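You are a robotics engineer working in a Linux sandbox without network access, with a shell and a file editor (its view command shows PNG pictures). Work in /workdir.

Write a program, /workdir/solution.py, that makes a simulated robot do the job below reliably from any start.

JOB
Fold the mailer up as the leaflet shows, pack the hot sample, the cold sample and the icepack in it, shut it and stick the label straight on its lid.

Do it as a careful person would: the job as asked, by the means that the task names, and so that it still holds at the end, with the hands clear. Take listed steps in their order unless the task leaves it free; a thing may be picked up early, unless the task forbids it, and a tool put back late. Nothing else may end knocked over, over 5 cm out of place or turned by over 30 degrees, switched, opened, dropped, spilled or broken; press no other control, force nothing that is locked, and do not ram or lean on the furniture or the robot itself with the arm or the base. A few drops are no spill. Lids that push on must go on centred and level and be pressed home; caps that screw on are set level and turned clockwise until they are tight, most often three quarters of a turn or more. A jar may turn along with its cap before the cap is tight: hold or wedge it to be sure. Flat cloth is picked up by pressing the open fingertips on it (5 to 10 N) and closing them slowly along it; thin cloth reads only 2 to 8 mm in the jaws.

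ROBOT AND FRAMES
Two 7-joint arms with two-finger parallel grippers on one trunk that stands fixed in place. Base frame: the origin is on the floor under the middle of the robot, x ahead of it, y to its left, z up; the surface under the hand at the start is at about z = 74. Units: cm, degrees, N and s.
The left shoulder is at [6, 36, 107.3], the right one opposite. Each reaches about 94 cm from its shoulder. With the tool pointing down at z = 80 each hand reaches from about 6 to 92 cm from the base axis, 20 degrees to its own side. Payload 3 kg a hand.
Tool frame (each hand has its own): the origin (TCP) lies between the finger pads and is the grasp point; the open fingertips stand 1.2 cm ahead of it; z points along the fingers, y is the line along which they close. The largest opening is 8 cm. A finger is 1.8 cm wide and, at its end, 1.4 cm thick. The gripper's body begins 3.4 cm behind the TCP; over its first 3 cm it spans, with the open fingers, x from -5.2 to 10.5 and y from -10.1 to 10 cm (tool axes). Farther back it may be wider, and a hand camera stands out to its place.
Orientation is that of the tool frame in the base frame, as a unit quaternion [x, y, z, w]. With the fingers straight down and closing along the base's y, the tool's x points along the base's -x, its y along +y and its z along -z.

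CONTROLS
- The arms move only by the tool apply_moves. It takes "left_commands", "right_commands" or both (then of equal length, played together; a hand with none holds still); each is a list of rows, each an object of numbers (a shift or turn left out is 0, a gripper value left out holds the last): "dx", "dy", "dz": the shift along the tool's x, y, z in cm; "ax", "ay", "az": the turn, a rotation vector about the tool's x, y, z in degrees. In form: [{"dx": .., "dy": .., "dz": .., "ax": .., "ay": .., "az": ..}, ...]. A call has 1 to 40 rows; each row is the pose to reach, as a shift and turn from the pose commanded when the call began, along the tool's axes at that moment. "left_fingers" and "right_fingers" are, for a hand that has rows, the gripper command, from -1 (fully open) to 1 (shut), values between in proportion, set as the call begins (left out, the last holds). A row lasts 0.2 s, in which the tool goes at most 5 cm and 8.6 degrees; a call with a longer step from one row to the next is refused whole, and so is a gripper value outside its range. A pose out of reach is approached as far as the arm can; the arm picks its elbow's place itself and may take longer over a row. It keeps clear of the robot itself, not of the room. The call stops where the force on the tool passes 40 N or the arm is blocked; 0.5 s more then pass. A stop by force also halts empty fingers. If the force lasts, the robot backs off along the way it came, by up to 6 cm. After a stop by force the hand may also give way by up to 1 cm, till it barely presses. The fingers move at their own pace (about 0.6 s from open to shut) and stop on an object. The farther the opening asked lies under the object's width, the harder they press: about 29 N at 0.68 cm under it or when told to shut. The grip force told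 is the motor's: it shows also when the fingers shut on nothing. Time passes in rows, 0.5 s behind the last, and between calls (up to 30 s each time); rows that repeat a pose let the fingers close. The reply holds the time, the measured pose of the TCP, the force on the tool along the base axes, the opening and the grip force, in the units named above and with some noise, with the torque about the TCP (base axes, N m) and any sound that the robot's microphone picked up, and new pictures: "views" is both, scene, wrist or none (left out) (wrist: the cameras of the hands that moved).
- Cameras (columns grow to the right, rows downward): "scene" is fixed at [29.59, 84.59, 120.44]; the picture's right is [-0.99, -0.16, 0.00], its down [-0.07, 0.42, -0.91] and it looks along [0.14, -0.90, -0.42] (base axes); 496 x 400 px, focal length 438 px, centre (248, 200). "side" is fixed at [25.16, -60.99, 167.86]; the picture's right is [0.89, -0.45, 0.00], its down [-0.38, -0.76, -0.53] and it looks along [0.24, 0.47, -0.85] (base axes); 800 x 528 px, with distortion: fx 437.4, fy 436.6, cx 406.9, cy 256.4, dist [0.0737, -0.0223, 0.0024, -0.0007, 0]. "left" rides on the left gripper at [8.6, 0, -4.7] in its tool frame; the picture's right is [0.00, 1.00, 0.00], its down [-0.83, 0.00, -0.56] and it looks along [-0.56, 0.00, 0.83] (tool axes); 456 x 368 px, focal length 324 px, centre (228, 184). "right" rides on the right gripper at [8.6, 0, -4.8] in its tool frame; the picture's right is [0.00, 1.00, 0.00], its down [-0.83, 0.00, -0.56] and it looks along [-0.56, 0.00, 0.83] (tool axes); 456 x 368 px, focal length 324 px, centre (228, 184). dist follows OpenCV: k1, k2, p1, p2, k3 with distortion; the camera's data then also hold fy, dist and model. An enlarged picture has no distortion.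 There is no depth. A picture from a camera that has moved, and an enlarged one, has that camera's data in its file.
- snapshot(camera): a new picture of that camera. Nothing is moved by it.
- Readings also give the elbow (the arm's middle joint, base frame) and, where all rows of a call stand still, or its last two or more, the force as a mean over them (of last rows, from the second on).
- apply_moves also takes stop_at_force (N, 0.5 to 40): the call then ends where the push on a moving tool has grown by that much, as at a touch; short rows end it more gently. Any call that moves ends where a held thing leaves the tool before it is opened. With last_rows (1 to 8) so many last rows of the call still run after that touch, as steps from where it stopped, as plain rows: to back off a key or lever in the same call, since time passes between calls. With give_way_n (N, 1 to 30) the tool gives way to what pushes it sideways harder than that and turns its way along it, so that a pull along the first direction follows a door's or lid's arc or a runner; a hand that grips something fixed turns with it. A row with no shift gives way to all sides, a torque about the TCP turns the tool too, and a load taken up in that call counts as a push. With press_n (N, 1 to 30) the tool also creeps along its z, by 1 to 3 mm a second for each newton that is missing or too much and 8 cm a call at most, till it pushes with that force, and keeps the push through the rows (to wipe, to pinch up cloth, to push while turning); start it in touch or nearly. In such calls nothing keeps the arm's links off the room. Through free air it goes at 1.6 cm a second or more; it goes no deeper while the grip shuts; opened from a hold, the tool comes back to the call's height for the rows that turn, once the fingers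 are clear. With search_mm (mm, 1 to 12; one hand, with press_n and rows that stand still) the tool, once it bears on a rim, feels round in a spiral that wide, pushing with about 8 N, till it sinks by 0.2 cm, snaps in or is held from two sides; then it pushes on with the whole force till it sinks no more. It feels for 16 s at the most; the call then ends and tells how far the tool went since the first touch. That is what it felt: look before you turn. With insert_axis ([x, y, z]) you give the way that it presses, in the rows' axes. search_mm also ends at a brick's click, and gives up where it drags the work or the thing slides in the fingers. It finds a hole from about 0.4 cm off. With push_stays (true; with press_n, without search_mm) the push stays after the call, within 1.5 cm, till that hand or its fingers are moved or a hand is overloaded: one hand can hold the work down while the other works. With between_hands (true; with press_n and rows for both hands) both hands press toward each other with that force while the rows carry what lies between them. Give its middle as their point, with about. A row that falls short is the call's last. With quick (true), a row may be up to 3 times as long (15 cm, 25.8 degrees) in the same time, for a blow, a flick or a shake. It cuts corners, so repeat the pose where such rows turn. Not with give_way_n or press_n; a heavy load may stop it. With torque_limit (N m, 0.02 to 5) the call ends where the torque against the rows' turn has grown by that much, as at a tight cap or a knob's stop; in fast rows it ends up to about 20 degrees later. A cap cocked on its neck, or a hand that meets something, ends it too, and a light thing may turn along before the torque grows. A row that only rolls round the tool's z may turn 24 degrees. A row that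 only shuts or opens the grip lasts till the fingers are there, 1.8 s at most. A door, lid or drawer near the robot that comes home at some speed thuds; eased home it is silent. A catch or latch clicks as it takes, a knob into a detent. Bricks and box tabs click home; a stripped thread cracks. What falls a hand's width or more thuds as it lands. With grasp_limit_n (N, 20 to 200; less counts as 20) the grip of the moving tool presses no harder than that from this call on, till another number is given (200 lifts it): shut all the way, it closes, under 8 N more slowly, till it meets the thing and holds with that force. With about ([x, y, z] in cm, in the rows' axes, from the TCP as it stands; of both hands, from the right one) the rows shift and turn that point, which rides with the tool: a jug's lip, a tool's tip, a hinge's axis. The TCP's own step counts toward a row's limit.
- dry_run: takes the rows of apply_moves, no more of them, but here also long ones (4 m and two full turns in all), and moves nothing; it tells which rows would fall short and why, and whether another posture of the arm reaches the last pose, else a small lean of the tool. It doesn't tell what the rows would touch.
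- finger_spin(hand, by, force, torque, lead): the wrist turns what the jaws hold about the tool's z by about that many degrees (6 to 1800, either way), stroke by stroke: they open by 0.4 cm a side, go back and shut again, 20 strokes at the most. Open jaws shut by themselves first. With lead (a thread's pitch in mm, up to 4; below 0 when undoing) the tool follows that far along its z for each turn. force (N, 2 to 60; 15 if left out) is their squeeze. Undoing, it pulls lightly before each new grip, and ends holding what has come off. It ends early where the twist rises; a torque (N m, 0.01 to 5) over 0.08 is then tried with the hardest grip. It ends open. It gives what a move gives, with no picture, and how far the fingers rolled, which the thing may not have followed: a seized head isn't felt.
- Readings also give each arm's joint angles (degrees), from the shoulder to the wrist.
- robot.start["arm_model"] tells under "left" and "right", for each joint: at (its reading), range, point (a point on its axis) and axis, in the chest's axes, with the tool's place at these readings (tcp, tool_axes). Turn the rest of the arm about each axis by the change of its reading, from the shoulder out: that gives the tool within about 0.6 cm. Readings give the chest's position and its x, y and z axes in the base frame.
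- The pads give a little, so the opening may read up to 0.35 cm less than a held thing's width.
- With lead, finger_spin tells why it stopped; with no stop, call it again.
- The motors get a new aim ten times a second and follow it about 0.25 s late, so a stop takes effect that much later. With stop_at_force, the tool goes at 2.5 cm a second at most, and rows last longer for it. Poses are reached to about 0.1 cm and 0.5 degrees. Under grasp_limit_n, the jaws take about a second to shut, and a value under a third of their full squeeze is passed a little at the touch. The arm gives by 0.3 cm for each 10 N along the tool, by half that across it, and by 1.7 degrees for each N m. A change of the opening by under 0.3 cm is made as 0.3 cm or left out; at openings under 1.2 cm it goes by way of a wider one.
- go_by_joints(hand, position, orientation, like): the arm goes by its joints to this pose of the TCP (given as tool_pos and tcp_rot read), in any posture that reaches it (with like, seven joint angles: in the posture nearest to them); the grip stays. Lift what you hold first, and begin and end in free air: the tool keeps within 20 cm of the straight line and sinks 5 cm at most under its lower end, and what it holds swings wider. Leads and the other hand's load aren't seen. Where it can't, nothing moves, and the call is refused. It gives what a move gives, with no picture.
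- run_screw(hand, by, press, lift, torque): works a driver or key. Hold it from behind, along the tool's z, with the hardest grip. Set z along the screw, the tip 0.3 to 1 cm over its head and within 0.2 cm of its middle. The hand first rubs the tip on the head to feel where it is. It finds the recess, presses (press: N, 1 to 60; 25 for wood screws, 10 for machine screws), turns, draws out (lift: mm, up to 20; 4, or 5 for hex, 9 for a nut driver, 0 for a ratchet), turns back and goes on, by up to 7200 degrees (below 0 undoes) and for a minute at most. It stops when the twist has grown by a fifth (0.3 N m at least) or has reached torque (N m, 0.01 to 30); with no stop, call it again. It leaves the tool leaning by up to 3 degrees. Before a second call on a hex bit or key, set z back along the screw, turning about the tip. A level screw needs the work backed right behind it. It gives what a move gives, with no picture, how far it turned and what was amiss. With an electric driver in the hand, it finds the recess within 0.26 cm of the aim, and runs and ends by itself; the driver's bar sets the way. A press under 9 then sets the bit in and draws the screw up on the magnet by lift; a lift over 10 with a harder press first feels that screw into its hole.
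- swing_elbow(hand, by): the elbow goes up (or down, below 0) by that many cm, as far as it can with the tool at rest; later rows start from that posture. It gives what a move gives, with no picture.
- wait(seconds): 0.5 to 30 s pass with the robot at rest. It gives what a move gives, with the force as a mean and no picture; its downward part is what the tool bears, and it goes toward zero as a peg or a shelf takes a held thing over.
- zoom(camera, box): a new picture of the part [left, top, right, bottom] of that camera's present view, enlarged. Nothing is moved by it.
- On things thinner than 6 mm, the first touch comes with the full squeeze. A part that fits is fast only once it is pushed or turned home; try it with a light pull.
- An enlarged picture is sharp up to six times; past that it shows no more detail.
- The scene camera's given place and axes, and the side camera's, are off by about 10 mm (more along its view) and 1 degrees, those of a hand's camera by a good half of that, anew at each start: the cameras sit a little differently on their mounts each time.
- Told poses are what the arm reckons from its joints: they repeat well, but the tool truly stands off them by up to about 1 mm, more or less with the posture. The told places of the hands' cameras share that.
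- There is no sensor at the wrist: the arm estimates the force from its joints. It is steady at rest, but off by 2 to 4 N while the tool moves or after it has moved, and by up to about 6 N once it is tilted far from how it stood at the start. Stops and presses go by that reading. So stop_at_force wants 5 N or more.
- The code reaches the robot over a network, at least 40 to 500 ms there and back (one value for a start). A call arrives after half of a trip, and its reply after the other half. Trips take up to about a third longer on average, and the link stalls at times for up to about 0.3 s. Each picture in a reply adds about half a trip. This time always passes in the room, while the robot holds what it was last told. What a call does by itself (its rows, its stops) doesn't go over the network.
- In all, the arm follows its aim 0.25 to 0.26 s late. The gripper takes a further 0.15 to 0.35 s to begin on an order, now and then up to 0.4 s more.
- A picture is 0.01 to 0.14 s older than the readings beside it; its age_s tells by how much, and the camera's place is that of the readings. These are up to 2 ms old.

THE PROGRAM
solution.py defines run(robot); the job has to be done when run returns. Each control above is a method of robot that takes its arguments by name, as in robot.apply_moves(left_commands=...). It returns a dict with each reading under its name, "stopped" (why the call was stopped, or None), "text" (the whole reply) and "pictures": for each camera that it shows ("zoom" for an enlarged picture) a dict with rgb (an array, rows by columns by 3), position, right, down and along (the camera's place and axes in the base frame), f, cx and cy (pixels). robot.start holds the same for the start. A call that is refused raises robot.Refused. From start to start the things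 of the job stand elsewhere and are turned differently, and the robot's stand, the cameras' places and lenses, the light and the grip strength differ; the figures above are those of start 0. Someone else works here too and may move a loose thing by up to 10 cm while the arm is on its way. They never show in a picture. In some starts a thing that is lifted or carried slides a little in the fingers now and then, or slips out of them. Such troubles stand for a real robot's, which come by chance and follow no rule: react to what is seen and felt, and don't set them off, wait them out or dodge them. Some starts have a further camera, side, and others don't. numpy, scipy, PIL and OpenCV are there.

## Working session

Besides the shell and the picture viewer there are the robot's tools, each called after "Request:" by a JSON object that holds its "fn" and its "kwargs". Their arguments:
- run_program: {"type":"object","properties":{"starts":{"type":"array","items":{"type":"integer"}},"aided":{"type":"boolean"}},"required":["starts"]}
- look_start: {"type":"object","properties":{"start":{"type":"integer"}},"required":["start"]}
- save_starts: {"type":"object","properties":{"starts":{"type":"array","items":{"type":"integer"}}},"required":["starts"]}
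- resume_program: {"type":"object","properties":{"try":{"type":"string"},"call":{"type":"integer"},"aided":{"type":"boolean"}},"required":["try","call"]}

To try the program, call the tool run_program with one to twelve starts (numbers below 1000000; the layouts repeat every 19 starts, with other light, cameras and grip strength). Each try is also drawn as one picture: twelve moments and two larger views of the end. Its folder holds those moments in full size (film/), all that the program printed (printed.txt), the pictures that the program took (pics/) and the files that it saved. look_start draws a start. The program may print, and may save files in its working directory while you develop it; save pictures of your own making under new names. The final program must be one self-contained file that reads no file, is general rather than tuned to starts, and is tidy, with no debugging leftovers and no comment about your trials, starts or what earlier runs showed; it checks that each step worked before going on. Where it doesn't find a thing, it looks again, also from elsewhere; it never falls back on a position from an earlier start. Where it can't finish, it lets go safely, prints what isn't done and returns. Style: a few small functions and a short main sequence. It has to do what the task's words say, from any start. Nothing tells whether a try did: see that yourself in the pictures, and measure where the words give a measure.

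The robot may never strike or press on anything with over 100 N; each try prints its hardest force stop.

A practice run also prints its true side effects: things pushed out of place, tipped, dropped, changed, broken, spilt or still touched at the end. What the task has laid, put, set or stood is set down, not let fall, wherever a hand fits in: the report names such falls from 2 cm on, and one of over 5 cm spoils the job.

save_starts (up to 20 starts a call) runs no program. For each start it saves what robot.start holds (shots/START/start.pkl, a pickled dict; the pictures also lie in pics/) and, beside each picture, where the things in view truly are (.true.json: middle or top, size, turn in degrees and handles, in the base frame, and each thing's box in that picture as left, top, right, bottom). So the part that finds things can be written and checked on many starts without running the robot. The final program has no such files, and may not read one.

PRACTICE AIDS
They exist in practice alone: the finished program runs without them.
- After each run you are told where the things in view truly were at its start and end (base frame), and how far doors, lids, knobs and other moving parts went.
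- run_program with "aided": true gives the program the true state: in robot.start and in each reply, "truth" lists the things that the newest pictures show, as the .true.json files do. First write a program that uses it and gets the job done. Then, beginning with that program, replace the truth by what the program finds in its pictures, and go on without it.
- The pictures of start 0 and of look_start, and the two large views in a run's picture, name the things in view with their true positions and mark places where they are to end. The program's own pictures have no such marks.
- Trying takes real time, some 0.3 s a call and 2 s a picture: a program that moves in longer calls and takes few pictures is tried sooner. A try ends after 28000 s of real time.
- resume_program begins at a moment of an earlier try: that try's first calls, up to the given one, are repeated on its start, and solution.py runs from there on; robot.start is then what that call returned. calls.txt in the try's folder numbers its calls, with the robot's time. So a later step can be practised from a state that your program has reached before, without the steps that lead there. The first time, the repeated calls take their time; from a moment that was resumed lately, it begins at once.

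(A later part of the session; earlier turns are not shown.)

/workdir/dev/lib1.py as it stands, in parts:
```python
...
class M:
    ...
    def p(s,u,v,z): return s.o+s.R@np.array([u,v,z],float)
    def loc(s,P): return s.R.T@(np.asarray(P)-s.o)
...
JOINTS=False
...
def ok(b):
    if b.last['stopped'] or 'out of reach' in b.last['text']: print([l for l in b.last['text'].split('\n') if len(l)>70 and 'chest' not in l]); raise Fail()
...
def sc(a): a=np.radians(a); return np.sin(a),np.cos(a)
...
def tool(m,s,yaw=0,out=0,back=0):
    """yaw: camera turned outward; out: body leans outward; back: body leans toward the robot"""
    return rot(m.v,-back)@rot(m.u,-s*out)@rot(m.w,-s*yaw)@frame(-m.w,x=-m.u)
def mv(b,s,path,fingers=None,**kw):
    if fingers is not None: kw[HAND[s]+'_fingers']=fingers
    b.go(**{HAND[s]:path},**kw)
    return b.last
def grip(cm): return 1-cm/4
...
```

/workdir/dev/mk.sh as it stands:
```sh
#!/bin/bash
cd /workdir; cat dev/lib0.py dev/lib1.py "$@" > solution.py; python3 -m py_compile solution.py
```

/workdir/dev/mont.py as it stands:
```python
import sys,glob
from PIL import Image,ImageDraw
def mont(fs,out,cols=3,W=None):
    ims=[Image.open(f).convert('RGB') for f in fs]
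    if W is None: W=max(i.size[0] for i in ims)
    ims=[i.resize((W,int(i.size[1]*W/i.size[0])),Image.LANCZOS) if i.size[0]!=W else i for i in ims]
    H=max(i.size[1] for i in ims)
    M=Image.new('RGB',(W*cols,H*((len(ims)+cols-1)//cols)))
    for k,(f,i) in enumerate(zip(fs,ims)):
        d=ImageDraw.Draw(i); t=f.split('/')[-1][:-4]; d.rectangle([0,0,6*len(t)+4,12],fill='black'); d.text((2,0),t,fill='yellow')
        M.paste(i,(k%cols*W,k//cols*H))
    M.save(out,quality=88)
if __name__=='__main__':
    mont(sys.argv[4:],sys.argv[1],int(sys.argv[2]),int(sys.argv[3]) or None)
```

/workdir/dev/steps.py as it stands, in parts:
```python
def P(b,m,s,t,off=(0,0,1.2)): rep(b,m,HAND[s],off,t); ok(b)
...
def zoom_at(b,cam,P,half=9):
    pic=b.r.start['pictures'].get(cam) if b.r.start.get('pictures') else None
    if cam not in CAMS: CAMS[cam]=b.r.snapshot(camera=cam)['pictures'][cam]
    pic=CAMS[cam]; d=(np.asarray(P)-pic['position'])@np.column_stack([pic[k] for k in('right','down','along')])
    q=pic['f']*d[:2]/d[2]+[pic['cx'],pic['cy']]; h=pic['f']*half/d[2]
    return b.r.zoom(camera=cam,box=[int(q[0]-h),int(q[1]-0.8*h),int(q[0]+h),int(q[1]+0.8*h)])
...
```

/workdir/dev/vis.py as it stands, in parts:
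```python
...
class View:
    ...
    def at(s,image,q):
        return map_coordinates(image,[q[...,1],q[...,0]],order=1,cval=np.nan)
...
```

View /tmp/m.jpg

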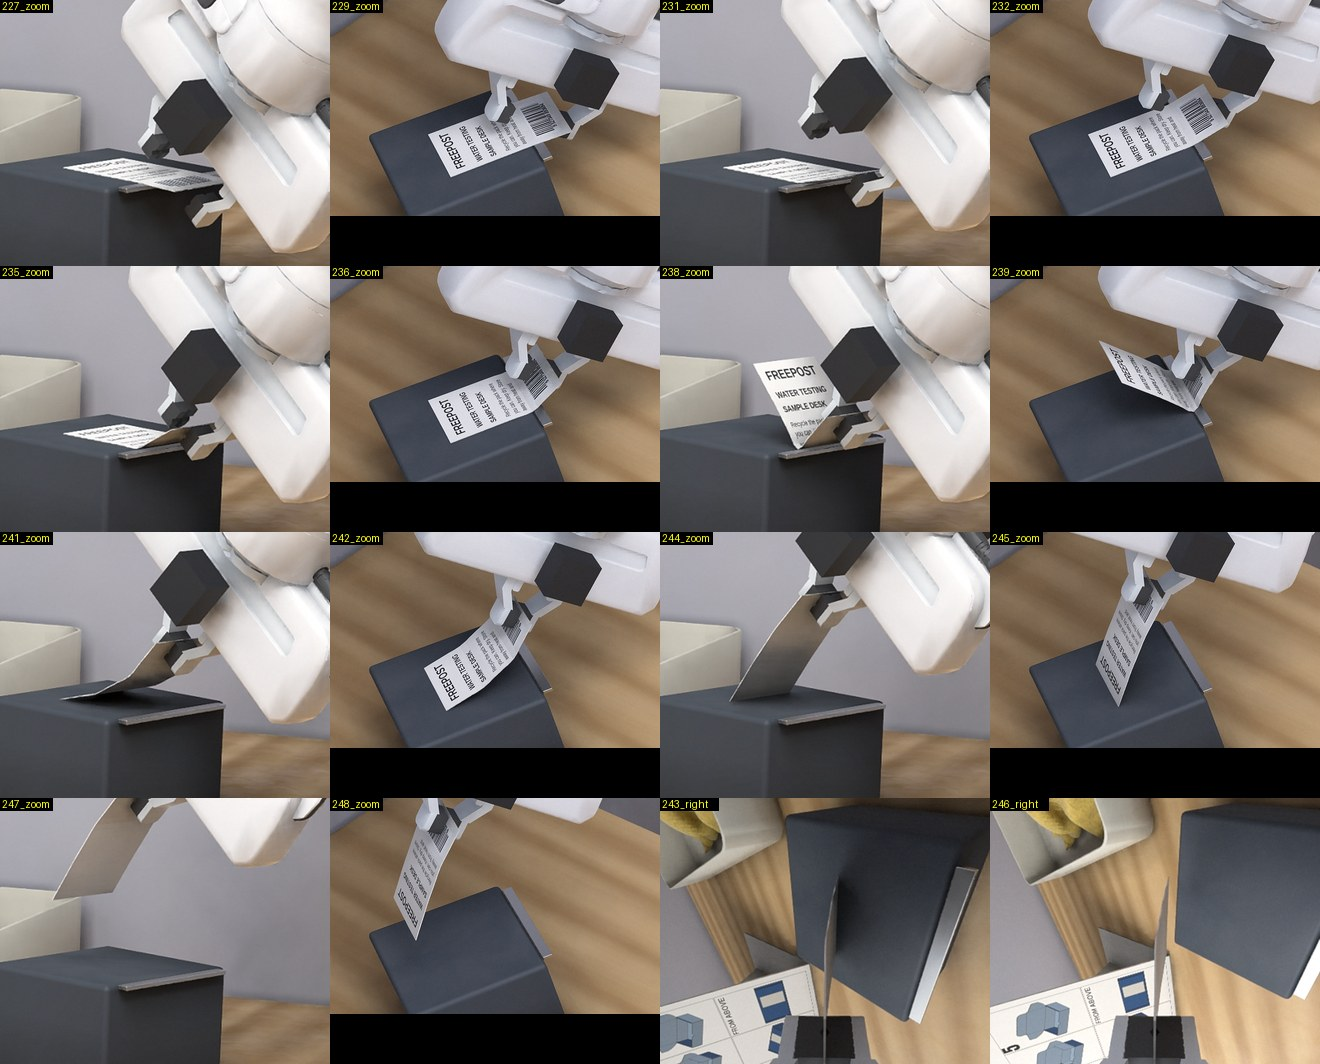

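```bash
cd /workdir; tail -4 runs/089_start16/calls.txt; cat >> dev/steps.py <<'E'
def stick(b,m,lean=45,V=-2,bite=1.5,droop=7):
    R=tool(m,-1,90,0,lean); sy=np.sign(R[:,1]@-m.u); be=90-lean; TOP=6.5
    def look(t):
        r=zoom_at(b,'scene',m.p(0,0,8),11); zoom_at(b,'side',m.p(0,0,8),11)
        print(t,b.last['right_opening'],b.last['right_wrist_force'],b.last['left_wrist_force'],np.round(b.last['right_joint angles']).tolist(),[(m.loc(x['centre']),x['yaw'],x['tilt'],x['size']) for x in r['truth']+b.last.get('truth',[]) if x['name']=='label'][:1])
    def pad(s,a,up=0,w=0,du=0):
        sn,cs=sc(a); return at(m.p(-4.85+s-s*cs+du,V,TOP+s*sn+up),R,(0,sy*w/2,1.2-bite))
    mv(b,-1,[pad(10,be+droop,5),pad(10,be+droop,1)],views='wrist'); look('above'); ok(b)
    mv(b,-1,[pad(10,be+droop,0),pad(10,be)],step=0.3,views='wrist'); look('touch'); ok(b)
    mv(b,-1,[pad(10,be-10),pad(7,be)],step=0.4,views='wrist'); look('7'); ok(b)
    mv(b,-1,[pad(4,be)],step=0.4,views='wrist'); look('4'); ok(b)
    Q=tool(m,1,90,30)
    dab=lambda u,z:at(m.p(u,V,TOP+z),Q,(0.875,0,1.2))
    mv(b,1,[dab(3,10),dab(3,1)],1); mv(b,1,[dab(3,-0.3)]*2,step=0.3,views='wrist'); look('dab'); ok(b)
    mv(b,-1,[pad(4,be,0,1.5)]*3,grip(1.5),views='wrist'); look('opened'); ok(b)
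    mv(b,-1,[pad(4,be,0,1.5,-1.5)],step=0.3,views='wrist'); look('-1.5'); ok(b)
    mv(b,-1,[pad(4,be,0,1.5,-5)],step=0.5,views='wrist'); look('-5'); ok(b)
E
cat > dev/e73.py <<'E'
HIDE={'Lfe','Lbe','Low','Liw','Rbe','Rfe','Row','Riw','F'}; JOINTS=True
def main(b):
    m=M((46.2,-0.1),0.7)
    stick(b,m)
E
dev/mk.sh dev/vis.py dev/steps.py dev/e73.py
```

```text
194 399.3 s zoom
195 401.1 s apply_moves
196 401.4 s zoom
197 401.6 s zoom
```

```bash
cd /workdir; sed -i 's/pad(10,be-10),pad(7,be)\]/pad(10,35),pad(7.6,34)]/; s/pad(4,be/pad(4.5,37/g' dev/steps.py; dev/mk.sh dev/vis.py dev/steps.py dev/e73.py
```

```text
(no output)
```

Request:
{"fn": "resume_program", "kwargs": {"try": "089_start16", "call": 195, "aided": true}}

```text
start 16: the program ran to its end; ended at 425 s after 18 calls; force stops 2, the hardest at 40 N; side effects: post label is still touched; picture: runs/090_start16/film.png
truly, at the start (base frame, cm): mailer middle [38.5, -7.3, 74.1], turned -88.0 degrees; hot sample middle [56.5, 29.9, 75.2], turned 12.0 degrees; mailer inside top [38.9, -7.3, 74.3], turned -88.0 degrees; cold sample middle [54.6, 37.1, 75.2], turned 15.0 degrees; icepack middle [52.7, 44.4, 75.2], turned 18.0 degrees; label middle [46.2, -41.2, 81.5], turned -115.0 degrees; sample box leaflet middle [80.9, -15.8, 87.3], turned -105.0 degrees; sample tray middle [54.6, 37.1, 74.4], turned 15.0 degrees; mailer tuck flap middle [65.0, -6.6, 74.1], turned to -0.0 degrees (shut 90.0, open 0.0); mailer right lid wing middle [56.8, -18.4, 74.1], turned to 0.0 degrees (shut 90.0, open 0.0); mailer lid middle [56.4, -6.8, 74.1], turned to -0.0 degrees (shut 90.0, open 0.0); mailer right back ear middle [47.8, -19.7, 74.1], turned to 0.0 degrees (shut 90.0, open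 0.0); mailer left inner wall middle [38.0, 13.1, 74.1], turned to 0.0 degrees (shut 90.0, open 0.0); mailer back wall middle [47.6, -7.1, 74.1], turned to -0.0 degrees (shut 90.0, open 0.0); mailer left wall top middle [38.1, 9.7, 74.1], turned to 0.0 degrees (shut 90.0, open 0.0); mailer left back ear middle [47.1, 5.5, 74.1], turned to 0.0 degrees (shut 90.0, open 0.0)
truly, at the end (base frame, cm): mailer middle [46.2, -0.6, 74.1], turned -89.0 degrees; label middle [46.5, -2.5, 81.7], turned -88.0 degrees; mailer lid middle [46.3, -0.6, 80.2], turned to 91.1 degrees (shut 90.0, open 0.0); mailer tuck flap middle [40.6, -0.7, 77.2], turned to 88.5 degrees (shut 90.0, open 0.0); mailer front wall middle [40.3, -0.7, 77.3], turned to 89.3 degrees (shut 90.0, open 0.0); mailer back wall middle [52.1, -0.4, 77.3], turned to 91.1 degrees (shut 90.0, open 0.0); mailer right lid wing middle [46.5, -9.3, 77.9], turned to 101.4 degrees (shut 90.0, open 0.0); mailer right wall top middle [46.5, -10.6, 80.5], turned to 83.1 degrees (shut 90.0, open 0.0); mailer right inner wall middle [46.5, -10.2, 77.4], turned to 96.2 degrees (shut 90.0, open 0.0); mailer right outer wall middle [46.5, -10.9, 77.3], turned to 89.6 degrees (shut 90.0, open 0.0); mailer left lid wing middle [46.1, 8.2, 77.9], turned to 101.3 degrees (shut 90.0, open 0.0); mailer left wall top middle [46.0, 9.5, 80.5], turned to 83.0 degrees (shut 90.0, open 0.0); mailer left inner wall middle [46.0, 9.1, 77.4], turned to 96.3 degrees (shut 90.0, open 0.0); mailer left outer wall middle [46.0, 9.8, 77.3], turned to 89.6 degrees (shut 90.0, open 0.0); sample box leaflet middle [80.9, -15.8, 87.3], turned -105.0 degrees; sample tray middle [54.6, 37.1, 74.4], turned 15.0 degrees
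truly, parts that move: mailer tuck flap turns from 90 (shut) to 0 (open) degrees: -0 at the start, -0 to 88.5 on the way, 88.5 at the end; mailer right lid wing turns from 90 (shut) to 0 (open) degrees: 0 at the start, 0 to 101.6 on the way, 101.4 at the end; mailer lid turns from 90 (shut) to 0 (open) degrees: -0 at the start, -0 to 91.1 on the way, 91.1 at the end; mailer right back ear turns from 90 (shut) to 0 (open) degrees: 0 at the start, 0 to 0 on the way, 0 at the end; mailer left inner wall turns from 90 (shut) to 0 (open) degrees: 0 at the start, 0 to 96.3 on the way, 96.3 at the end; mailer back wall turns from 90 (shut) to 0 (open) degrees: -0 at the start, -0 to 91.2 on the way, 91.1 at the end; mailer left wall top turns from 90 (shut) to 0 (open) degrees: 0 at the start, 0 to 83 on the way, 83 at the end; mailer left back ear turns from 90 (shut) to 0 (open) degrees: 0 at the start, 0 to 0 on the way, 0 at the end
resumed /workdir/runs/089_start16/state.pkl
above 0.04 [-1.3, -1.3, -1.1] [1.0, 0.5, 1.6] [34.0, 10.0, 9.0, 140.0, -101.0, 30.0, 44.0] [(array([ 1.88, -2.02, 11.7 ]), -89.0, 54, [6.0, 10.0, 0.0])]
touch 0.04 [-0.5, -1.7, -2.4] [0.6, 0.9, 1.1] [35.0, 12.0, 9.0, 140.0, -104.0, 31.0, 48.0] [(array([ 1.28, -2.02, 10.2 ]), -89.0, 48, [6.0, 10.0, 0.0])]
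7 0.04 [-1.0, -1.0, -0.6] [0.5, 1.2, 1.6] [36.0, 15.0, 10.0, 140.0, -107.0, 34.0, 54.0] [(array([ 0.58, -2.01,  8.8 ]), -89.0, 25, [6.0, 10.0, 0.0])]
4 0.04 [-2.3, -1.1, -0.9] [0.7, 0.7, 1.1] [39.0, 17.0, 8.0, 140.0, -109.0, 34.0, 58.0] [(array([ 0.38, -2.  ,  8.1 ]), -89.0, 9, [6.0, 10.0, 0.0])]
STOPPED stopped in row 12 (left hand): the force on the tool passed its limit at 40 N (the readings are from after the stop) (hand on the other arm); the commanded pose is now the measured one
STOPPED stopped in row 38 (left hand): the force on the tool passed its limit at 40 N (the readings are from after the stop) (hand on the other arm); the commanded pose is now the measured one
dab 0.04 [-2.6, -1.3, -2.9] [0.9, 2.0, 1.0] [39.0, 18.0, 8.0, 140.0, -113.0, 34.0, 61.0] [(array([ 0.27, -2.4 ,  7.7 ]), -88.0, 2, [6.0, 10.0, 0.0])]
['stopped in row 38 (left hand): the force on the tool passed its limit at 40 N (the readings are from after the stop) (hand on the other arm); the commanded pose is now the measured one']
ABORT
```

```bash
cd /workdir; tail -20 runs/090_start16/calls.txt | tr '\n' ';'; python3 dev/mont.py /tmp/m.jpg 4 330 $(ls runs/090_start16/pics/*zoom.png | sort | tail -10)  $(ls runs/090_start16/pics/*right.png | sort | tail -2)
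```

```text
194 399.3 s zoom;195 401.1 s apply_moves;196 404.1 s apply_moves;197 404.3 s snapshot;198 404.6 s zoom;199 404.8 s snapshot;200 405.1 s zoom;201 407.6 s apply_moves;202 407.9 s zoom;203 408.1 s zoom;204 410.7 s apply_moves;205 411.0 s zoom;206 411.2 s zoom;207 412.8 s apply_moves;208 413.0 s zoom;209 413.3 s zoom;210 416.3 s apply_moves;211 424.5 s apply_moves;212 424.6 s zoom;213 424.9 s zoom;
```

View /tmp/m.jpg

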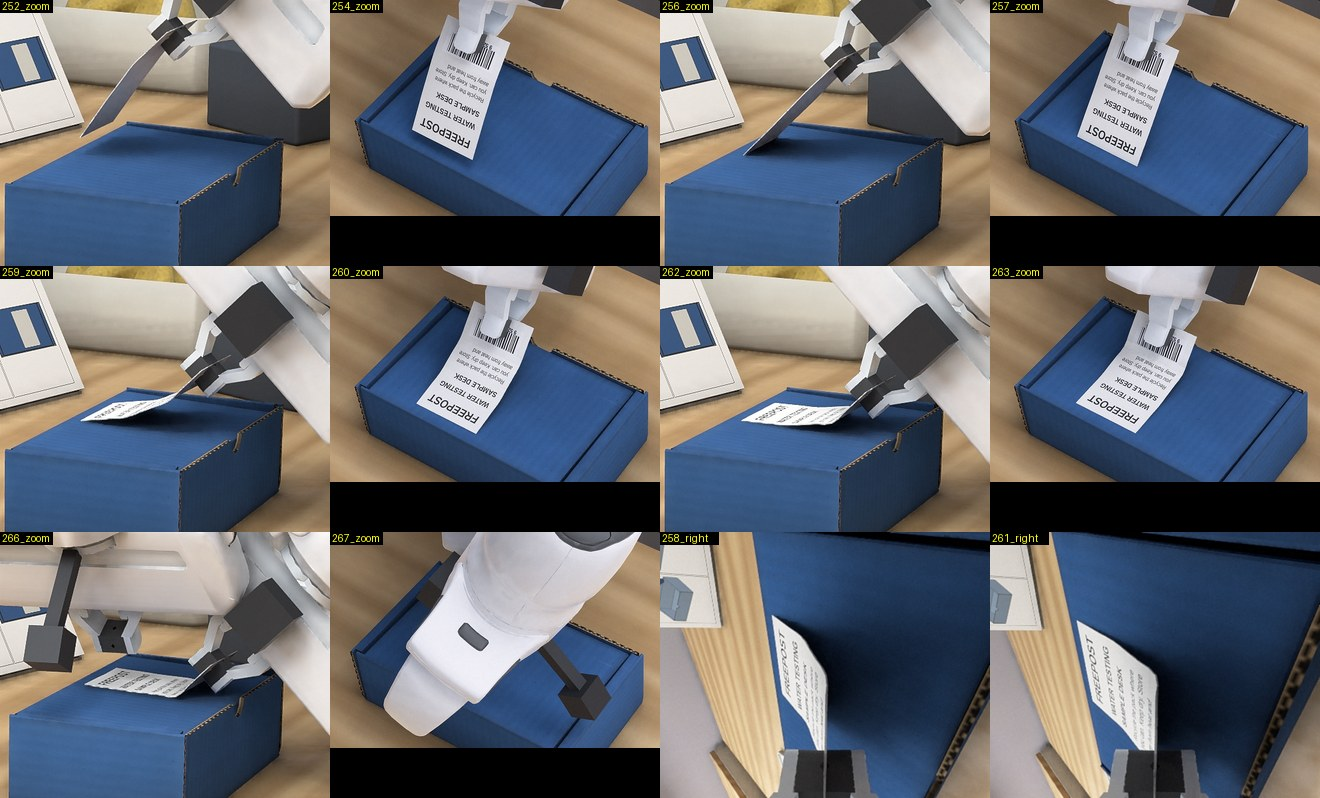

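```bash
cd /workdir; python3 - <<'E'
s=open('dev/steps.py').read()
a=s.index("    mv(b,-1,[pad(10,be+droop,5)")
s=s[:a]+'''    if not b.S.get('laid'):
        mv(b,-1,[pad(10,be+droop,5),pad(10,be+droop,1)],views='wrist'); look('above'); ok(b)
        mv(b,-1,[pad(10,be+droop,0),pad(10,be),pad(10,35),pad(7.6,34),pad(4.5,37)],step=0.4,views='wrist'); look('4'); ok(b)
    mv(b,-1,[pad(4,37)],step=0.3,views='wrist'); look('lower'); ok(b)
    mv(b,-1,[pad(4,37,0,1.5)]*3,grip(1.5),views='wrist'); look('opened')
    mv(b,-1,[pad(4,37,0,1.5,-1)],step=0.3,views='wrist'); look('-1')
    mv(b,-1,[pad(4,37,0,1.5,-2.5)],step=0.3,views='wrist'); look('-2.5')
    mv(b,-1,[pad(4,37,0,1.5,-5)],step=0.5,views='wrist'); look('-5')
'''
open('dev/steps.py','w').write(s)
E
cat > dev/e73.py <<'E'
HIDE={'Lfe','Lbe','Low','Liw','Rbe','Rfe','Row','Riw','F'}; JOINTS=True
def main(b):
    m=M((46.2,-0.1),0.7); b.S['laid']=True
    stick(b,m)
E
dev/mk.sh dev/vis.py dev/steps.py dev/e73.py
```

```text
(no output)
```

Request:
{"fn": "resume_program", "kwargs": {"try": "090_start16", "call": 207, "aided": true}}

```text
start 16: the program ran to its end; ended at 424 s after 17 calls; force stops 0; side effects: none; picture: runs/091_start16/film.png
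truly, at the start (base frame, cm): mailer middle [38.5, -7.3, 74.1], turned -88.0 degrees; hot sample middle [56.5, 29.9, 75.2], turned 12.0 degrees; mailer inside top [38.9, -7.3, 74.3], turned -88.0 degrees; cold sample middle [54.6, 37.1, 75.2], turned 15.0 degrees; icepack middle [52.7, 44.4, 75.2], turned 18.0 degrees; label middle [46.2, -41.2, 81.5], turned -115.0 degrees; sample box leaflet middle [80.9, -15.8, 87.3], turned -105.0 degrees; sample tray middle [54.6, 37.1, 74.4], turned 15.0 degrees; mailer tuck flap middle [65.0, -6.6, 74.1], turned to -0.0 degrees (shut 90.0, open 0.0); mailer right lid wing middle [56.8, -18.4, 74.1], turned to 0.0 degrees (shut 90.0, open 0.0); mailer lid middle [56.4, -6.8, 74.1], turned to -0.0 degrees (shut 90.0, open 0.0); mailer right back ear middle [47.8, -19.7, 74.1], turned to 0.0 degrees (shut 90.0, open 0.0); mailer left inner wall middle [38.0, 13.1, 74.1], turned to 0.0 degrees (shut 90.0, open 0.0); mailer back wall middle [47.6, -7.1, 74.1], turned to -0.0 degrees (shut 90.0, open 0.0); mailer left wall top middle [38.1, 9.7, 74.1], turned to 0.0 degrees (shut 90.0, open 0.0); mailer left back ear middle [47.1, 5.5, 74.1], turned to 0.0 degrees (shut 90.0, open 0.0)
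truly, at the end (base frame, cm): mailer middle [43.9, -0.7, 74.1], turned -96.0 degrees; label middle [43.5, -2.7, 80.4], turned -95.0 degrees; mailer front wall middle [38.0, -0.1, 77.3], turned to 89.3 degrees (shut 90.0, open 0.0); mailer tuck flap middle [38.3, -0.1, 77.2], turned to 88.5 degrees (shut 90.0, open 0.0); mailer lid middle [43.9, -0.7, 80.2], turned to 91.0 degrees (shut 90.0, open 0.0); mailer right wall top middle [42.9, -10.7, 80.5], turned to 83.1 degrees (shut 90.0, open 0.0); mailer right front ear middle [39.6, -10.3, 77.2], turned to 89.5 degrees (shut 90.0, open 0.0); mailer right lid wing middle [43.1, -9.4, 77.9], turned to 101.5 degrees (shut 90.0, open 0.0); mailer right inner wall middle [43.0, -10.3, 77.4], turned to 96.2 degrees (shut 90.0, open 0.0); mailer right outer wall middle [42.9, -11.0, 77.3], turned to 89.6 degrees (shut 90.0, open 0.0); mailer back wall middle [49.7, -1.3, 77.3], turned to 91.1 degrees (shut 90.0, open 0.0); mailer left lid wing middle [44.8, 8.0, 77.9], turned to 101.5 degrees (shut 90.0, open 0.0); mailer left wall top middle [44.9, 9.3, 80.5], turned to 83.0 degrees (shut 90.0, open 0.0); mailer left inner wall middle [44.8, 8.9, 77.4], turned to 96.3 degrees (shut 90.0, open 0.0); mailer left outer wall middle [44.9, 9.6, 77.3], turned to 89.6 degrees (shut 90.0, open 0.0); mailer left back ear middle [48.1, 9.0, 77.1], turned to 89.5 degrees (shut 90.0, open 0.0)
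truly, parts that move: mailer tuck flap turns from 90 (shut) to 0 (open) degrees: -0 at the start, -0 to 88.5 on the way, 88.5 at the end; mailer right lid wing turns from 90 (shut) to 0 (open) degrees: 0 at the start, 0 to 101.6 on the way, 101.5 at the end; mailer lid turns from 90 (shut) to 0 (open) degrees: -0 at the start, -0 to 91.1 on the way, 91 at the end; mailer right back ear turns from 90 (shut) to 0 (open) degrees: 0 at the start, 0 to 0 on the way, 0 at the end; mailer left inner wall turns from 90 (shut) to 0 (open) degrees: 0 at the start, 0 to 96.3 on the way, 96.3 at the end; mailer back wall turns from 90 (shut) to 0 (open) degrees: -0 at the start, -0 to 91.2 on the way, 91.1 at the end; mailer left wall top turns from 90 (shut) to 0 (open) degrees: 0 at the start, 0 to 83 on the way, 83 at the end; mailer left back ear turns from 90 (shut) to 0 (open) degrees: 0 at the start, 0 to 89.5 on the way, 89.5 at the end
resumed /workdir/runs/090_start16/state.pkl
lower 0.04 [-1.1, -2.1, -1.5] [0.7, 0.6, 1.2] [39.0, 18.0, 8.0, 140.0, -110.0, 34.0, 58.0] [(array([ 0.18, -2.  ,  7.9 ]), -89.0, 2, [6.0, 10.0, 0.0])]
opened 1.54 [-1.2, -0.8, -1.8] [0.7, 0.6, 1.1] [39.0, 17.0, 8.0, 140.0, -109.0, 34.0, 57.0] [(array([ 0.38, -2.  ,  7.9 ]), -89.0, 10, [6.0, 10.0, 0.0])]
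-1 1.54 [0.9, -0.9, -3.0] [0.9, 1.0, 0.7] [39.0, 17.0, 8.0, 141.0, -109.0, 34.0, 57.0] [(array([-0.53, -2.19,  7.9 ]), -91.0, 20, [6.0, 10.0, 0.0])]
-2.5 1.54 [-0.4, -2.1, -2.8] [0.9, 1.0, 0.8] [40.0, 16.0, 9.0, 142.0, -108.0, 35.0, 58.0] [(array([-1.93, -2.38,  7.9 ]), -94.0, 21, [6.0, 10.0, 0.0])]
-5 1.54 [-1.7, -1.8, -2.9] [1.0, 1.0, 0.7] [42.0, 14.0, 10.0, 145.0, -106.0, 37.0, 60.0] [(array([-2.73, -2.57,  6.4 ]), -95.0, 4, [6.0, 10.0, 0.0])]
```

```bash
cd /workdir; tail -18 runs/091_start16/calls.txt | tr '\n' ';'; python3 dev/mont.py /tmp/m.jpg 4 330 $(ls runs/091_start16/pics/*zoom.png | sort | tail -10)  $(ls runs/091_start16/pics/*right.png | sort | tail -2)
```

```text
207 412.8 s apply_moves;208 414.0 s apply_moves;209 414.2 s snapshot;210 414.4 s zoom;211 414.7 s snapshot;212 414.9 s zoom;213 416.3 s apply_moves;214 416.6 s zoom;215 416.8 s zoom;216 418.4 s apply_moves;217 418.6 s zoom;218 418.9 s zoom;219 420.7 s apply_moves;220 420.9 s zoom;221 421.3 s zoom;222 423.2 s apply_moves;223 423.5 s zoom;224 423.7 s zoom;
```

View /tmp/m.jpg

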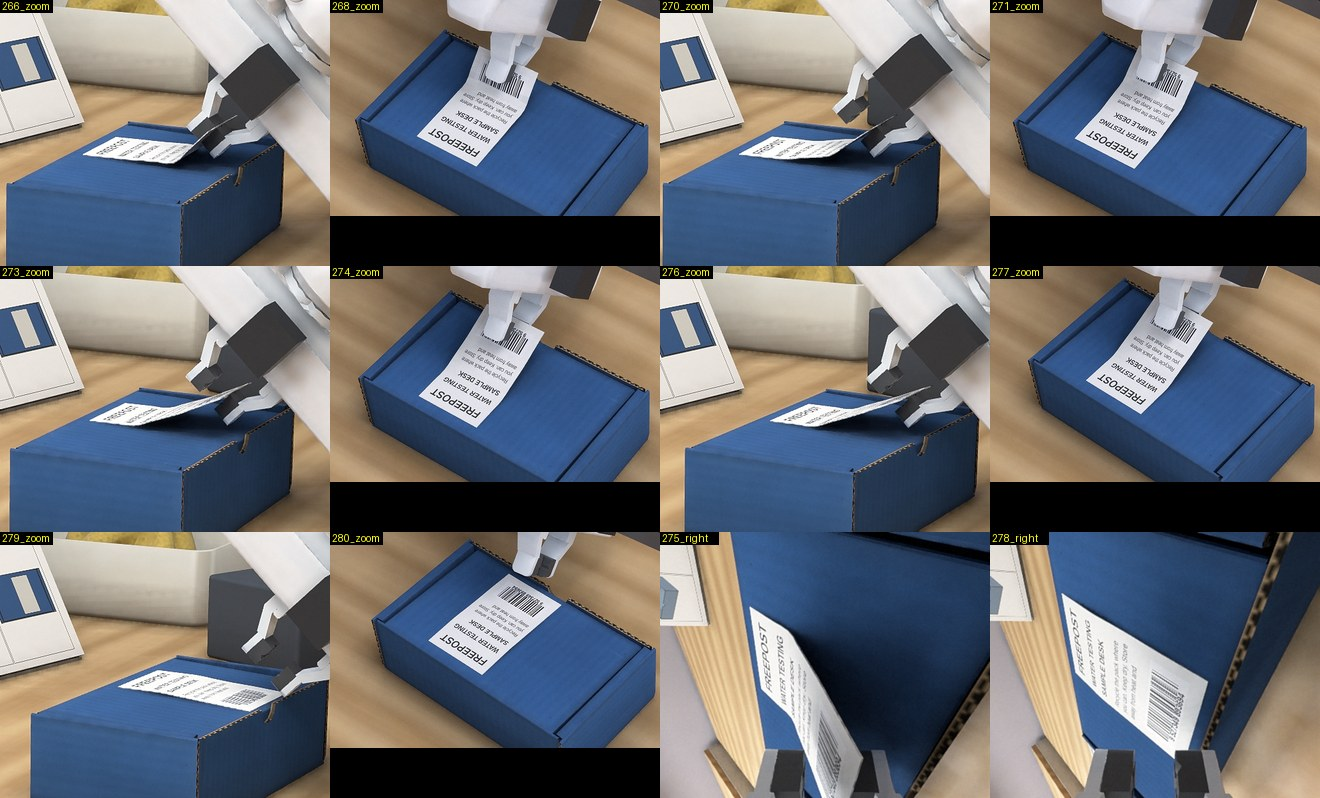

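```bash
cd /workdir; python3 - <<'E'
s=open('dev/steps.py').read()
a=s.index("    mv(b,-1,[pad(4,37)],step=0.3")
s=s[:a]+'''    mv(b,-1,[pad(4,37)]+[pad(4,37,0,1.5)]*2+[pad(4,37,-0.3,1.5,-3),pad(4,37,-1,1.5,-7)],grip(1.5),step=3,views='wrist'); look('off')
def smooth(b,m,V=-2):
    R=tool(m,-1); dab=lambda u,z:at(m.p(u,V,6.5+z),R)
    mv(b,-1,[(b.cmd['right'][0]+7*Z,b.cmd['right'][1]),dab(4,4),dab(4,1)],1); ok(b)
    mv(b,-1,[dab(4,0.3)]+[dab(4,-0.4)]*3,views='wrist'); P(b,m,-1,'dab')
    mv(b,-1,[q for u in (2,0,-2,-4) for q in (dab(u+2,0.5),dab(u,0.5),dab(u,-0.4),dab(u,-0.4))]+[dab(-4,-0.4)],views='wrist'); P(b,m,-1,'dab')
    W=lambda z:at(m.p(0,-9.95,6.7+z),tool(m,-1,90))
    mv(b,-1,[dab(-4,2),W(2),W(0.3)]+[W(-0.5)]*3,views='wrist'); P(b,m,-1,'wall')
    mv(b,-1,[W(-0.9)]*3,views='wrist'); P(b,m,-1,'wall')
    mv(b,-1,[W(8)],views='wrist'); P(b,m,-1,'up')
'''
open('dev/steps.py','w').write(s)
E
cat > dev/e73.py <<'E'
HIDE={'Lfe','Lbe','Low','Rbe','Rfe','Row','F'}; JOINTS=True
def main(b):
    m=M((46.2,-0.1),0.7); b.S['laid']=True
    stick(b,m)
    T={t['name']:t for c in ('side','scene') for t in b.r.snapshot(camera=c)['truth']}
    t=T['mailer lid']; m=M(t['centre'],np.degrees(np.arctan2(t['axis'][1],t['axis'][0]))+90); print(m.o,m.ang)
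    smooth(b,m)
E
dev/mk.sh dev/vis.py dev/steps.py dev/e73.py
```

```text
(no output)
```

Request:
{"fn": "resume_program", "kwargs": {"try": "090_start16", "call": 207, "aided": true}}

```text
start 16: the program ran to its end; ended at 421 s after 8 calls; force stops 1, the hardest at 40 N; side effects: post label is still touched; picture: runs/092_start16/film.png
truly, at the start (base frame, cm): mailer middle [38.5, -7.3, 74.1], turned -88.0 degrees; hot sample middle [56.5, 29.9, 75.2], turned 12.0 degrees; mailer inside top [38.9, -7.3, 74.3], turned -88.0 degrees; cold sample middle [54.6, 37.1, 75.2], turned 15.0 degrees; icepack middle [52.7, 44.4, 75.2], turned 18.0 degrees; label middle [46.2, -41.2, 81.5], turned -115.0 degrees; sample box leaflet middle [80.9, -15.8, 87.3], turned -105.0 degrees; sample tray middle [54.6, 37.1, 74.4], turned 15.0 degrees; mailer tuck flap middle [65.0, -6.6, 74.1], turned to -0.0 degrees (shut 90.0, open 0.0); mailer right lid wing middle [56.8, -18.4, 74.1], turned to 0.0 degrees (shut 90.0, open 0.0); mailer lid middle [56.4, -6.8, 74.1], turned to -0.0 degrees (shut 90.0, open 0.0); mailer right back ear middle [47.8, -19.7, 74.1], turned to 0.0 degrees (shut 90.0, open 0.0); mailer left inner wall middle [38.0, 13.1, 74.1], turned to 0.0 degrees (shut 90.0, open 0.0); mailer back wall middle [47.6, -7.1, 74.1], turned to -0.0 degrees (shut 90.0, open 0.0); mailer left wall top middle [38.1, 9.7, 74.1], turned to 0.0 degrees (shut 90.0, open 0.0); mailer left back ear middle [47.1, 5.5, 74.1], turned to 0.0 degrees (shut 90.0, open 0.0)
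truly, at the end (base frame, cm): mailer middle [38.2, -1.0, 74.1], turned -96.0 degrees; label middle [44.3, -6.1, 82.2], turned 176.0 degrees; mailer back wall middle [44.0, -1.6, 77.3], turned to 91.0 degrees (shut 90.0, open 0.0); mailer lid middle [38.2, -1.0, 80.3], turned to 90.5 degrees (shut 90.0, open 0.0); mailer right wall top middle [37.2, -11.0, 80.5], turned to 83.1 degrees (shut 90.0, open 0.0); mailer right lid wing middle [37.3, -9.7, 78.0], turned to 101.4 degrees (shut 90.0, open 0.0); mailer right inner wall middle [37.2, -10.6, 77.4], turned to 96.2 degrees (shut 90.0, open 0.0); mailer right outer wall middle [37.1, -11.3, 77.3], turned to 89.6 degrees (shut 90.0, open 0.0); mailer left lid wing middle [39.1, 7.7, 78.0], turned to 101.3 degrees (shut 90.0, open 0.0); mailer left wall top middle [39.2, 9.0, 80.5], turned to 83.1 degrees (shut 90.0, open 0.0); mailer left back ear middle [42.4, 8.6, 77.1], turned to 89.5 degrees (shut 90.0, open 0.0); mailer tuck flap middle [32.6, -0.4, 77.3], turned to 89.1 degrees (shut 90.0, open 0.0); mailer left inner wall middle [39.2, 8.6, 77.4], turned to 96.2 degrees (shut 90.0, open 0.0); mailer front wall middle [32.3, -0.4, 77.3], turned to 89.2 degrees (shut 90.0, open 0.0); mailer left outer wall middle [39.2, 9.3, 77.3], turned to 89.6 degrees (shut 90.0, open 0.0); sample tray middle [54.6, 37.1, 74.4], turned 15.0 degrees
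truly, parts that move: mailer tuck flap turns from 90 (shut) to 0 (open) degrees: -0 at the start, -0 to 89.1 on the way, 89.1 at the end; mailer right lid wing turns from 90 (shut) to 0 (open) degrees: 0 at the start, 0 to 101.6 on the way, 101.4 at the end; mailer lid turns from 90 (shut) to 0 (open) degrees: -0 at the start, -0 to 91.1 on the way, 90.5 at the end; mailer right back ear turns from 90 (shut) to 0 (open) degrees: 0 at the start, 0 to 0 on the way, 0 at the end; mailer left inner wall turns from 90 (shut) to 0 (open) degrees: 0 at the start, 0 to 96.3 on the way, 96.2 at the end; mailer back wall turns from 90 (shut) to 0 (open) degrees: -0 at the start, -0 to 91.2 on the way, 91 at the end; mailer left wall top turns from 90 (shut) to 0 (open) degrees: 0 at the start, 0 to 83.1 on the way, 83.1 at the end; mailer left back ear turns from 90 (shut) to 0 (open) degrees: 0 at the start, 0 to 89.5 on the way, 89.5 at the end
resumed /workdir/runs/090_start16/state.pkl
off 1.46 [0.6, 2.2, 3.1] [0.9, 0.6, 1.3] [43.0, 14.0, 12.0, 147.0, -106.0, 39.0, 62.0] [(array([-5.83, -2.33,  8.1 ]), -94.0, 14, [6.0, 10.0, 0.0])]
[40.9 -0.6 74. ] -4.004172940709395
STOPPED stopped in row 16 (right hand): the force on the tool passed its limit at 40 N (the readings are from after the stop); the commanded pose is now the measured one
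['stopped in row 16 (right hand): the force on the tool passed its limit at 40 N (the readings are from after the stop); the commanded pose is now the measured one']
ABORT
```

```bash
cd /workdir; python3 - <<'E'
s=open('dev/steps.py').read()
a=s.index("    mv(b,-1,[pad(4,37)]+"); c=s.index("def smooth")
s=s[:a]+'''    def low(u,h,w,ln):
        Q=tool(m,-1,90,0,ln); return at(m.p(u,V,TOP+h),Q,(0,sy*w/2,1.2-bite))
    def up(u,h,w,ln):
        Q=tool(m,-1,90,0,ln); return at(m.p(u,V,TOP+h),Q,(0,-sy*w/2,1.2))
    mv(b,-1,[low(-3.9,2.7,2,40),low(-4,2.6,4.2,30),low(-4.1,2.3,4.2,15),low(-4.2,2.0,4.2,-3)],grip(4.2),views='wrist'); look('upright')
    mv(b,-1,[up(0,0.2,4.2,-5)]+[up(0,-0.35,4.2,-6)]*3,views='wrist'); look('pinned')
    mv(b,-1,[up(0,-0.35,5.5,-5)]*2,grip(5.5),views='wrist'); look('5.5')
    mv(b,-1,[up(0,-0.35,6.8,-4)]*2,grip(6.8),views='wrist'); look('6.8')
    mv(b,-1,[up(0,-0.35,8,-3)]*2,grip(8),views='wrist'); look('8')
    mv(b,-1,[up(0,5,8,-3)],views='wrist'); look('off')
'''+s[c:]
s=s.replace("[(b.cmd['right'][0]+7*Z,b.cmd['right'][1]),dab(4,4),dab(4,1)]","[dab(4,4),dab(4,1)]")
open('dev/steps.py','w').write(s)
E
dev/mk.sh dev/vis.py dev/steps.py dev/e73.py
```

```text
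(no output)
```

Request:
{"fn": "resume_program", "kwargs": {"try": "090_start16", "call": 207, "aided": true}}

```text
start 16: the program ran to its end; ended at 434 s after 25 calls; force stops 1, the hardest at 40 N; side effects: post label is still touched; picture: runs/093_start16/film.png
truly, at the start (base frame, cm): mailer middle [38.5, -7.3, 74.1], turned -88.0 degrees; hot sample middle [56.5, 29.9, 75.2], turned 12.0 degrees; mailer inside top [38.9, -7.3, 74.3], turned -88.0 degrees; cold sample middle [54.6, 37.1, 75.2], turned 15.0 degrees; icepack middle [52.7, 44.4, 75.2], turned 18.0 degrees; label middle [46.2, -41.2, 81.5], turned -115.0 degrees; sample box leaflet middle [80.9, -15.8, 87.3], turned -105.0 degrees; sample tray middle [54.6, 37.1, 74.4], turned 15.0 degrees; mailer tuck flap middle [65.0, -6.6, 74.1], turned to -0.0 degrees (shut 90.0, open 0.0); mailer right lid wing middle [56.8, -18.4, 74.1], turned to 0.0 degrees (shut 90.0, open 0.0); mailer lid middle [56.4, -6.8, 74.1], turned to -0.0 degrees (shut 90.0, open 0.0); mailer right back ear middle [47.8, -19.7, 74.1], turned to 0.0 degrees (shut 90.0, open 0.0); mailer left inner wall middle [38.0, 13.1, 74.1], turned to 0.0 degrees (shut 90.0, open 0.0); mailer back wall middle [47.6, -7.1, 74.1], turned to -0.0 degrees (shut 90.0, open 0.0); mailer left wall top middle [38.1, 9.7, 74.1], turned to 0.0 degrees (shut 90.0, open 0.0); mailer left back ear middle [47.1, 5.5, 74.1], turned to 0.0 degrees (shut 90.0, open 0.0)
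truly, at the end (base frame, cm): mailer middle [46.7, -0.1, 74.1], turned -89.0 degrees; label middle [47.3, -2.1, 80.5], turned -89.0 degrees; mailer lid middle [46.8, -0.1, 80.2], turned to 91.5 degrees (shut 90.0, open 0.0); mailer tuck flap middle [41.1, -0.2, 77.2], turned to 88.1 degrees (shut 90.0, open 0.0); mailer front wall middle [40.8, -0.2, 77.3], turned to 89.3 degrees (shut 90.0, open 0.0); mailer back wall middle [52.5, 0.0, 77.3], turned to 90.8 degrees (shut 90.0, open 0.0); mailer right lid wing middle [46.9, -8.8, 77.9], turned to 101.5 degrees (shut 90.0, open 0.0); mailer right wall top middle [46.8, -10.1, 80.5], turned to 83.5 degrees (shut 90.0, open 0.0); mailer right inner wall middle [46.8, -9.7, 77.4], turned to 95.8 degrees (shut 90.0, open 0.0); mailer right outer wall middle [46.8, -10.5, 77.3], turned to 89.6 degrees (shut 90.0, open 0.0); mailer left lid wing middle [46.6, 8.6, 77.9], turned to 101.4 degrees (shut 90.0, open 0.0); mailer left wall top middle [46.5, 9.9, 80.5], turned to 83.4 degrees (shut 90.0, open 0.0); mailer left inner wall middle [46.5, 9.5, 77.4], turned to 95.9 degrees (shut 90.0, open 0.0); mailer left outer wall middle [46.5, 10.2, 77.3], turned to 89.6 degrees (shut 90.0, open 0.0); sample tray middle [54.6, 37.1, 74.4], turned 15.0 degrees; sample box leaflet middle [80.9, -15.8, 87.3], turned -105.0 degrees
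truly, parts that move: mailer tuck flap turns from 90 (shut) to 0 (open) degrees: -0 at the start, -0 to 88.5 on the way, 88.1 at the end; mailer right lid wing turns from 90 (shut) to 0 (open) degrees: 0 at the start, 0 to 101.6 on the way, 101.5 at the end; mailer lid turns from 90 (shut) to 0 (open) degrees: -0 at the start, -0 to 91.5 on the way, 91.5 at the end; mailer right back ear turns from 90 (shut) to 0 (open) degrees: 0 at the start, 0 to 0 on the way, 0 at the end; mailer left inner wall turns from 90 (shut) to 0 (open) degrees: 0 at the start, 0 to 96.3 on the way, 95.9 at the end; mailer back wall turns from 90 (shut) to 0 (open) degrees: -0 at the start, -0 to 91.2 on the way, 90.8 at the end; mailer left wall top turns from 90 (shut) to 0 (open) degrees: 0 at the start, 0 to 83.4 on the way, 83.4 at the end; mailer left back ear turns from 90 (shut) to 0 (open) degrees: 0 at the start, 0 to 0 on the way, 0 at the end
resumed /workdir/runs/090_start16/state.pkl
upright 4.16 [-0.6, 0.6, -0.1] [0.4, 1.9, 1.3] [7.0, 25.0, 32.0, 133.0, -21.0, 30.0, -36.0] [(array([ 0.57, -2.11,  7.2 ]), -89.0, 5, [6.0, 10.0, 0.0])]
pinned 4.16 [-3.1, -0.7, 9.4] [0.1, 1.6, 1.3] [6.0, 26.0, 33.0, 131.0, -19.0, 33.0, -38.0] [(array([ 0.88, -2.01,  7.  ]), -89.0, 2, [6.0, 10.0, 0.0])]
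5.5 5.42 [-1.2, 1.7, 8.4] [0.9, 1.0, 1.0] [6.0, 25.0, 33.0, 132.0, -20.0, 31.0, -37.0] [(array([ 0.78, -2.01,  6.5 ]), -89.0, 2, [6.0, 10.0, 0.0])]
6.8 6.8 [-2.4, 0.5, 8.6] [0.6, 0.9, 1.1] [7.0, 24.0, 32.0, 134.0, -21.0, 30.0, -35.0] [(array([ 0.88, -2.01,  6.5 ]), -89.0, 2, [6.0, 10.0, 0.0])]
8 7.98 [0.3, -0.5, 6.3] [0.2, 0.2, 1.0] [8.0, 23.0, 31.0, 136.0, -22.0, 28.0, -33.0] [(array([ 0.98, -2.01,  6.5 ]), -89.0, 2, [6.0, 10.0, 0.0])]
off 8.0 [0.6, 0.1, -0.3] [0.8, -0.3, 1.0] [3.0, 16.0, 38.0, 136.0, -13.0, 34.0, -39.0] [(array([ 0.88, -2.01,  6.5 ]), -89.0, 2, [6.0, 10.0, 0.0])]
[46.6 -0.1 74. ] 1.1457628381751022
dab tip [ 4.09 -1.97  6.65] F [-4.7 -2.8 13.5] Fo [1.  1.1 0.7] 0.0 (array([0. , 0. , 0.2]), -89.0, 1) B=90.7 Liw=96.0 Lwing=101.5 Lwt=83.3 lid=91.5 Riw=95.8 Rwing=101.5 Rwt=83.5 tuck=88.1  [22, 27, 15, 124, -13, 30, 45]
STOPPED stopped in row 8 (right hand): the force on the tool passed its limit at 40 N (the readings are from after the stop); the commanded pose is now the measured one
dab tip [-0.1  -2.04  6.47] F [-1.7  0.   0. ] Fo [0.9 0.6 1. ] 0.0 (array([ 0.1, -0. ,  0.1]), -89.0, 0) B=90.8 Liw=95.9 Lwing=101.4 Lwt=83.4 lid=91.5 Riw=95.8 Rwing=101.5 Rwt=83.5 tuck=88.1  [23, 24, 15, 131, -13, 27, 48]
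['stopped in row 8 (right hand): the force on the tool passed its limit at 40 N (the readings are from after the stop); the commanded pose is now the measured one']
ABORT
```

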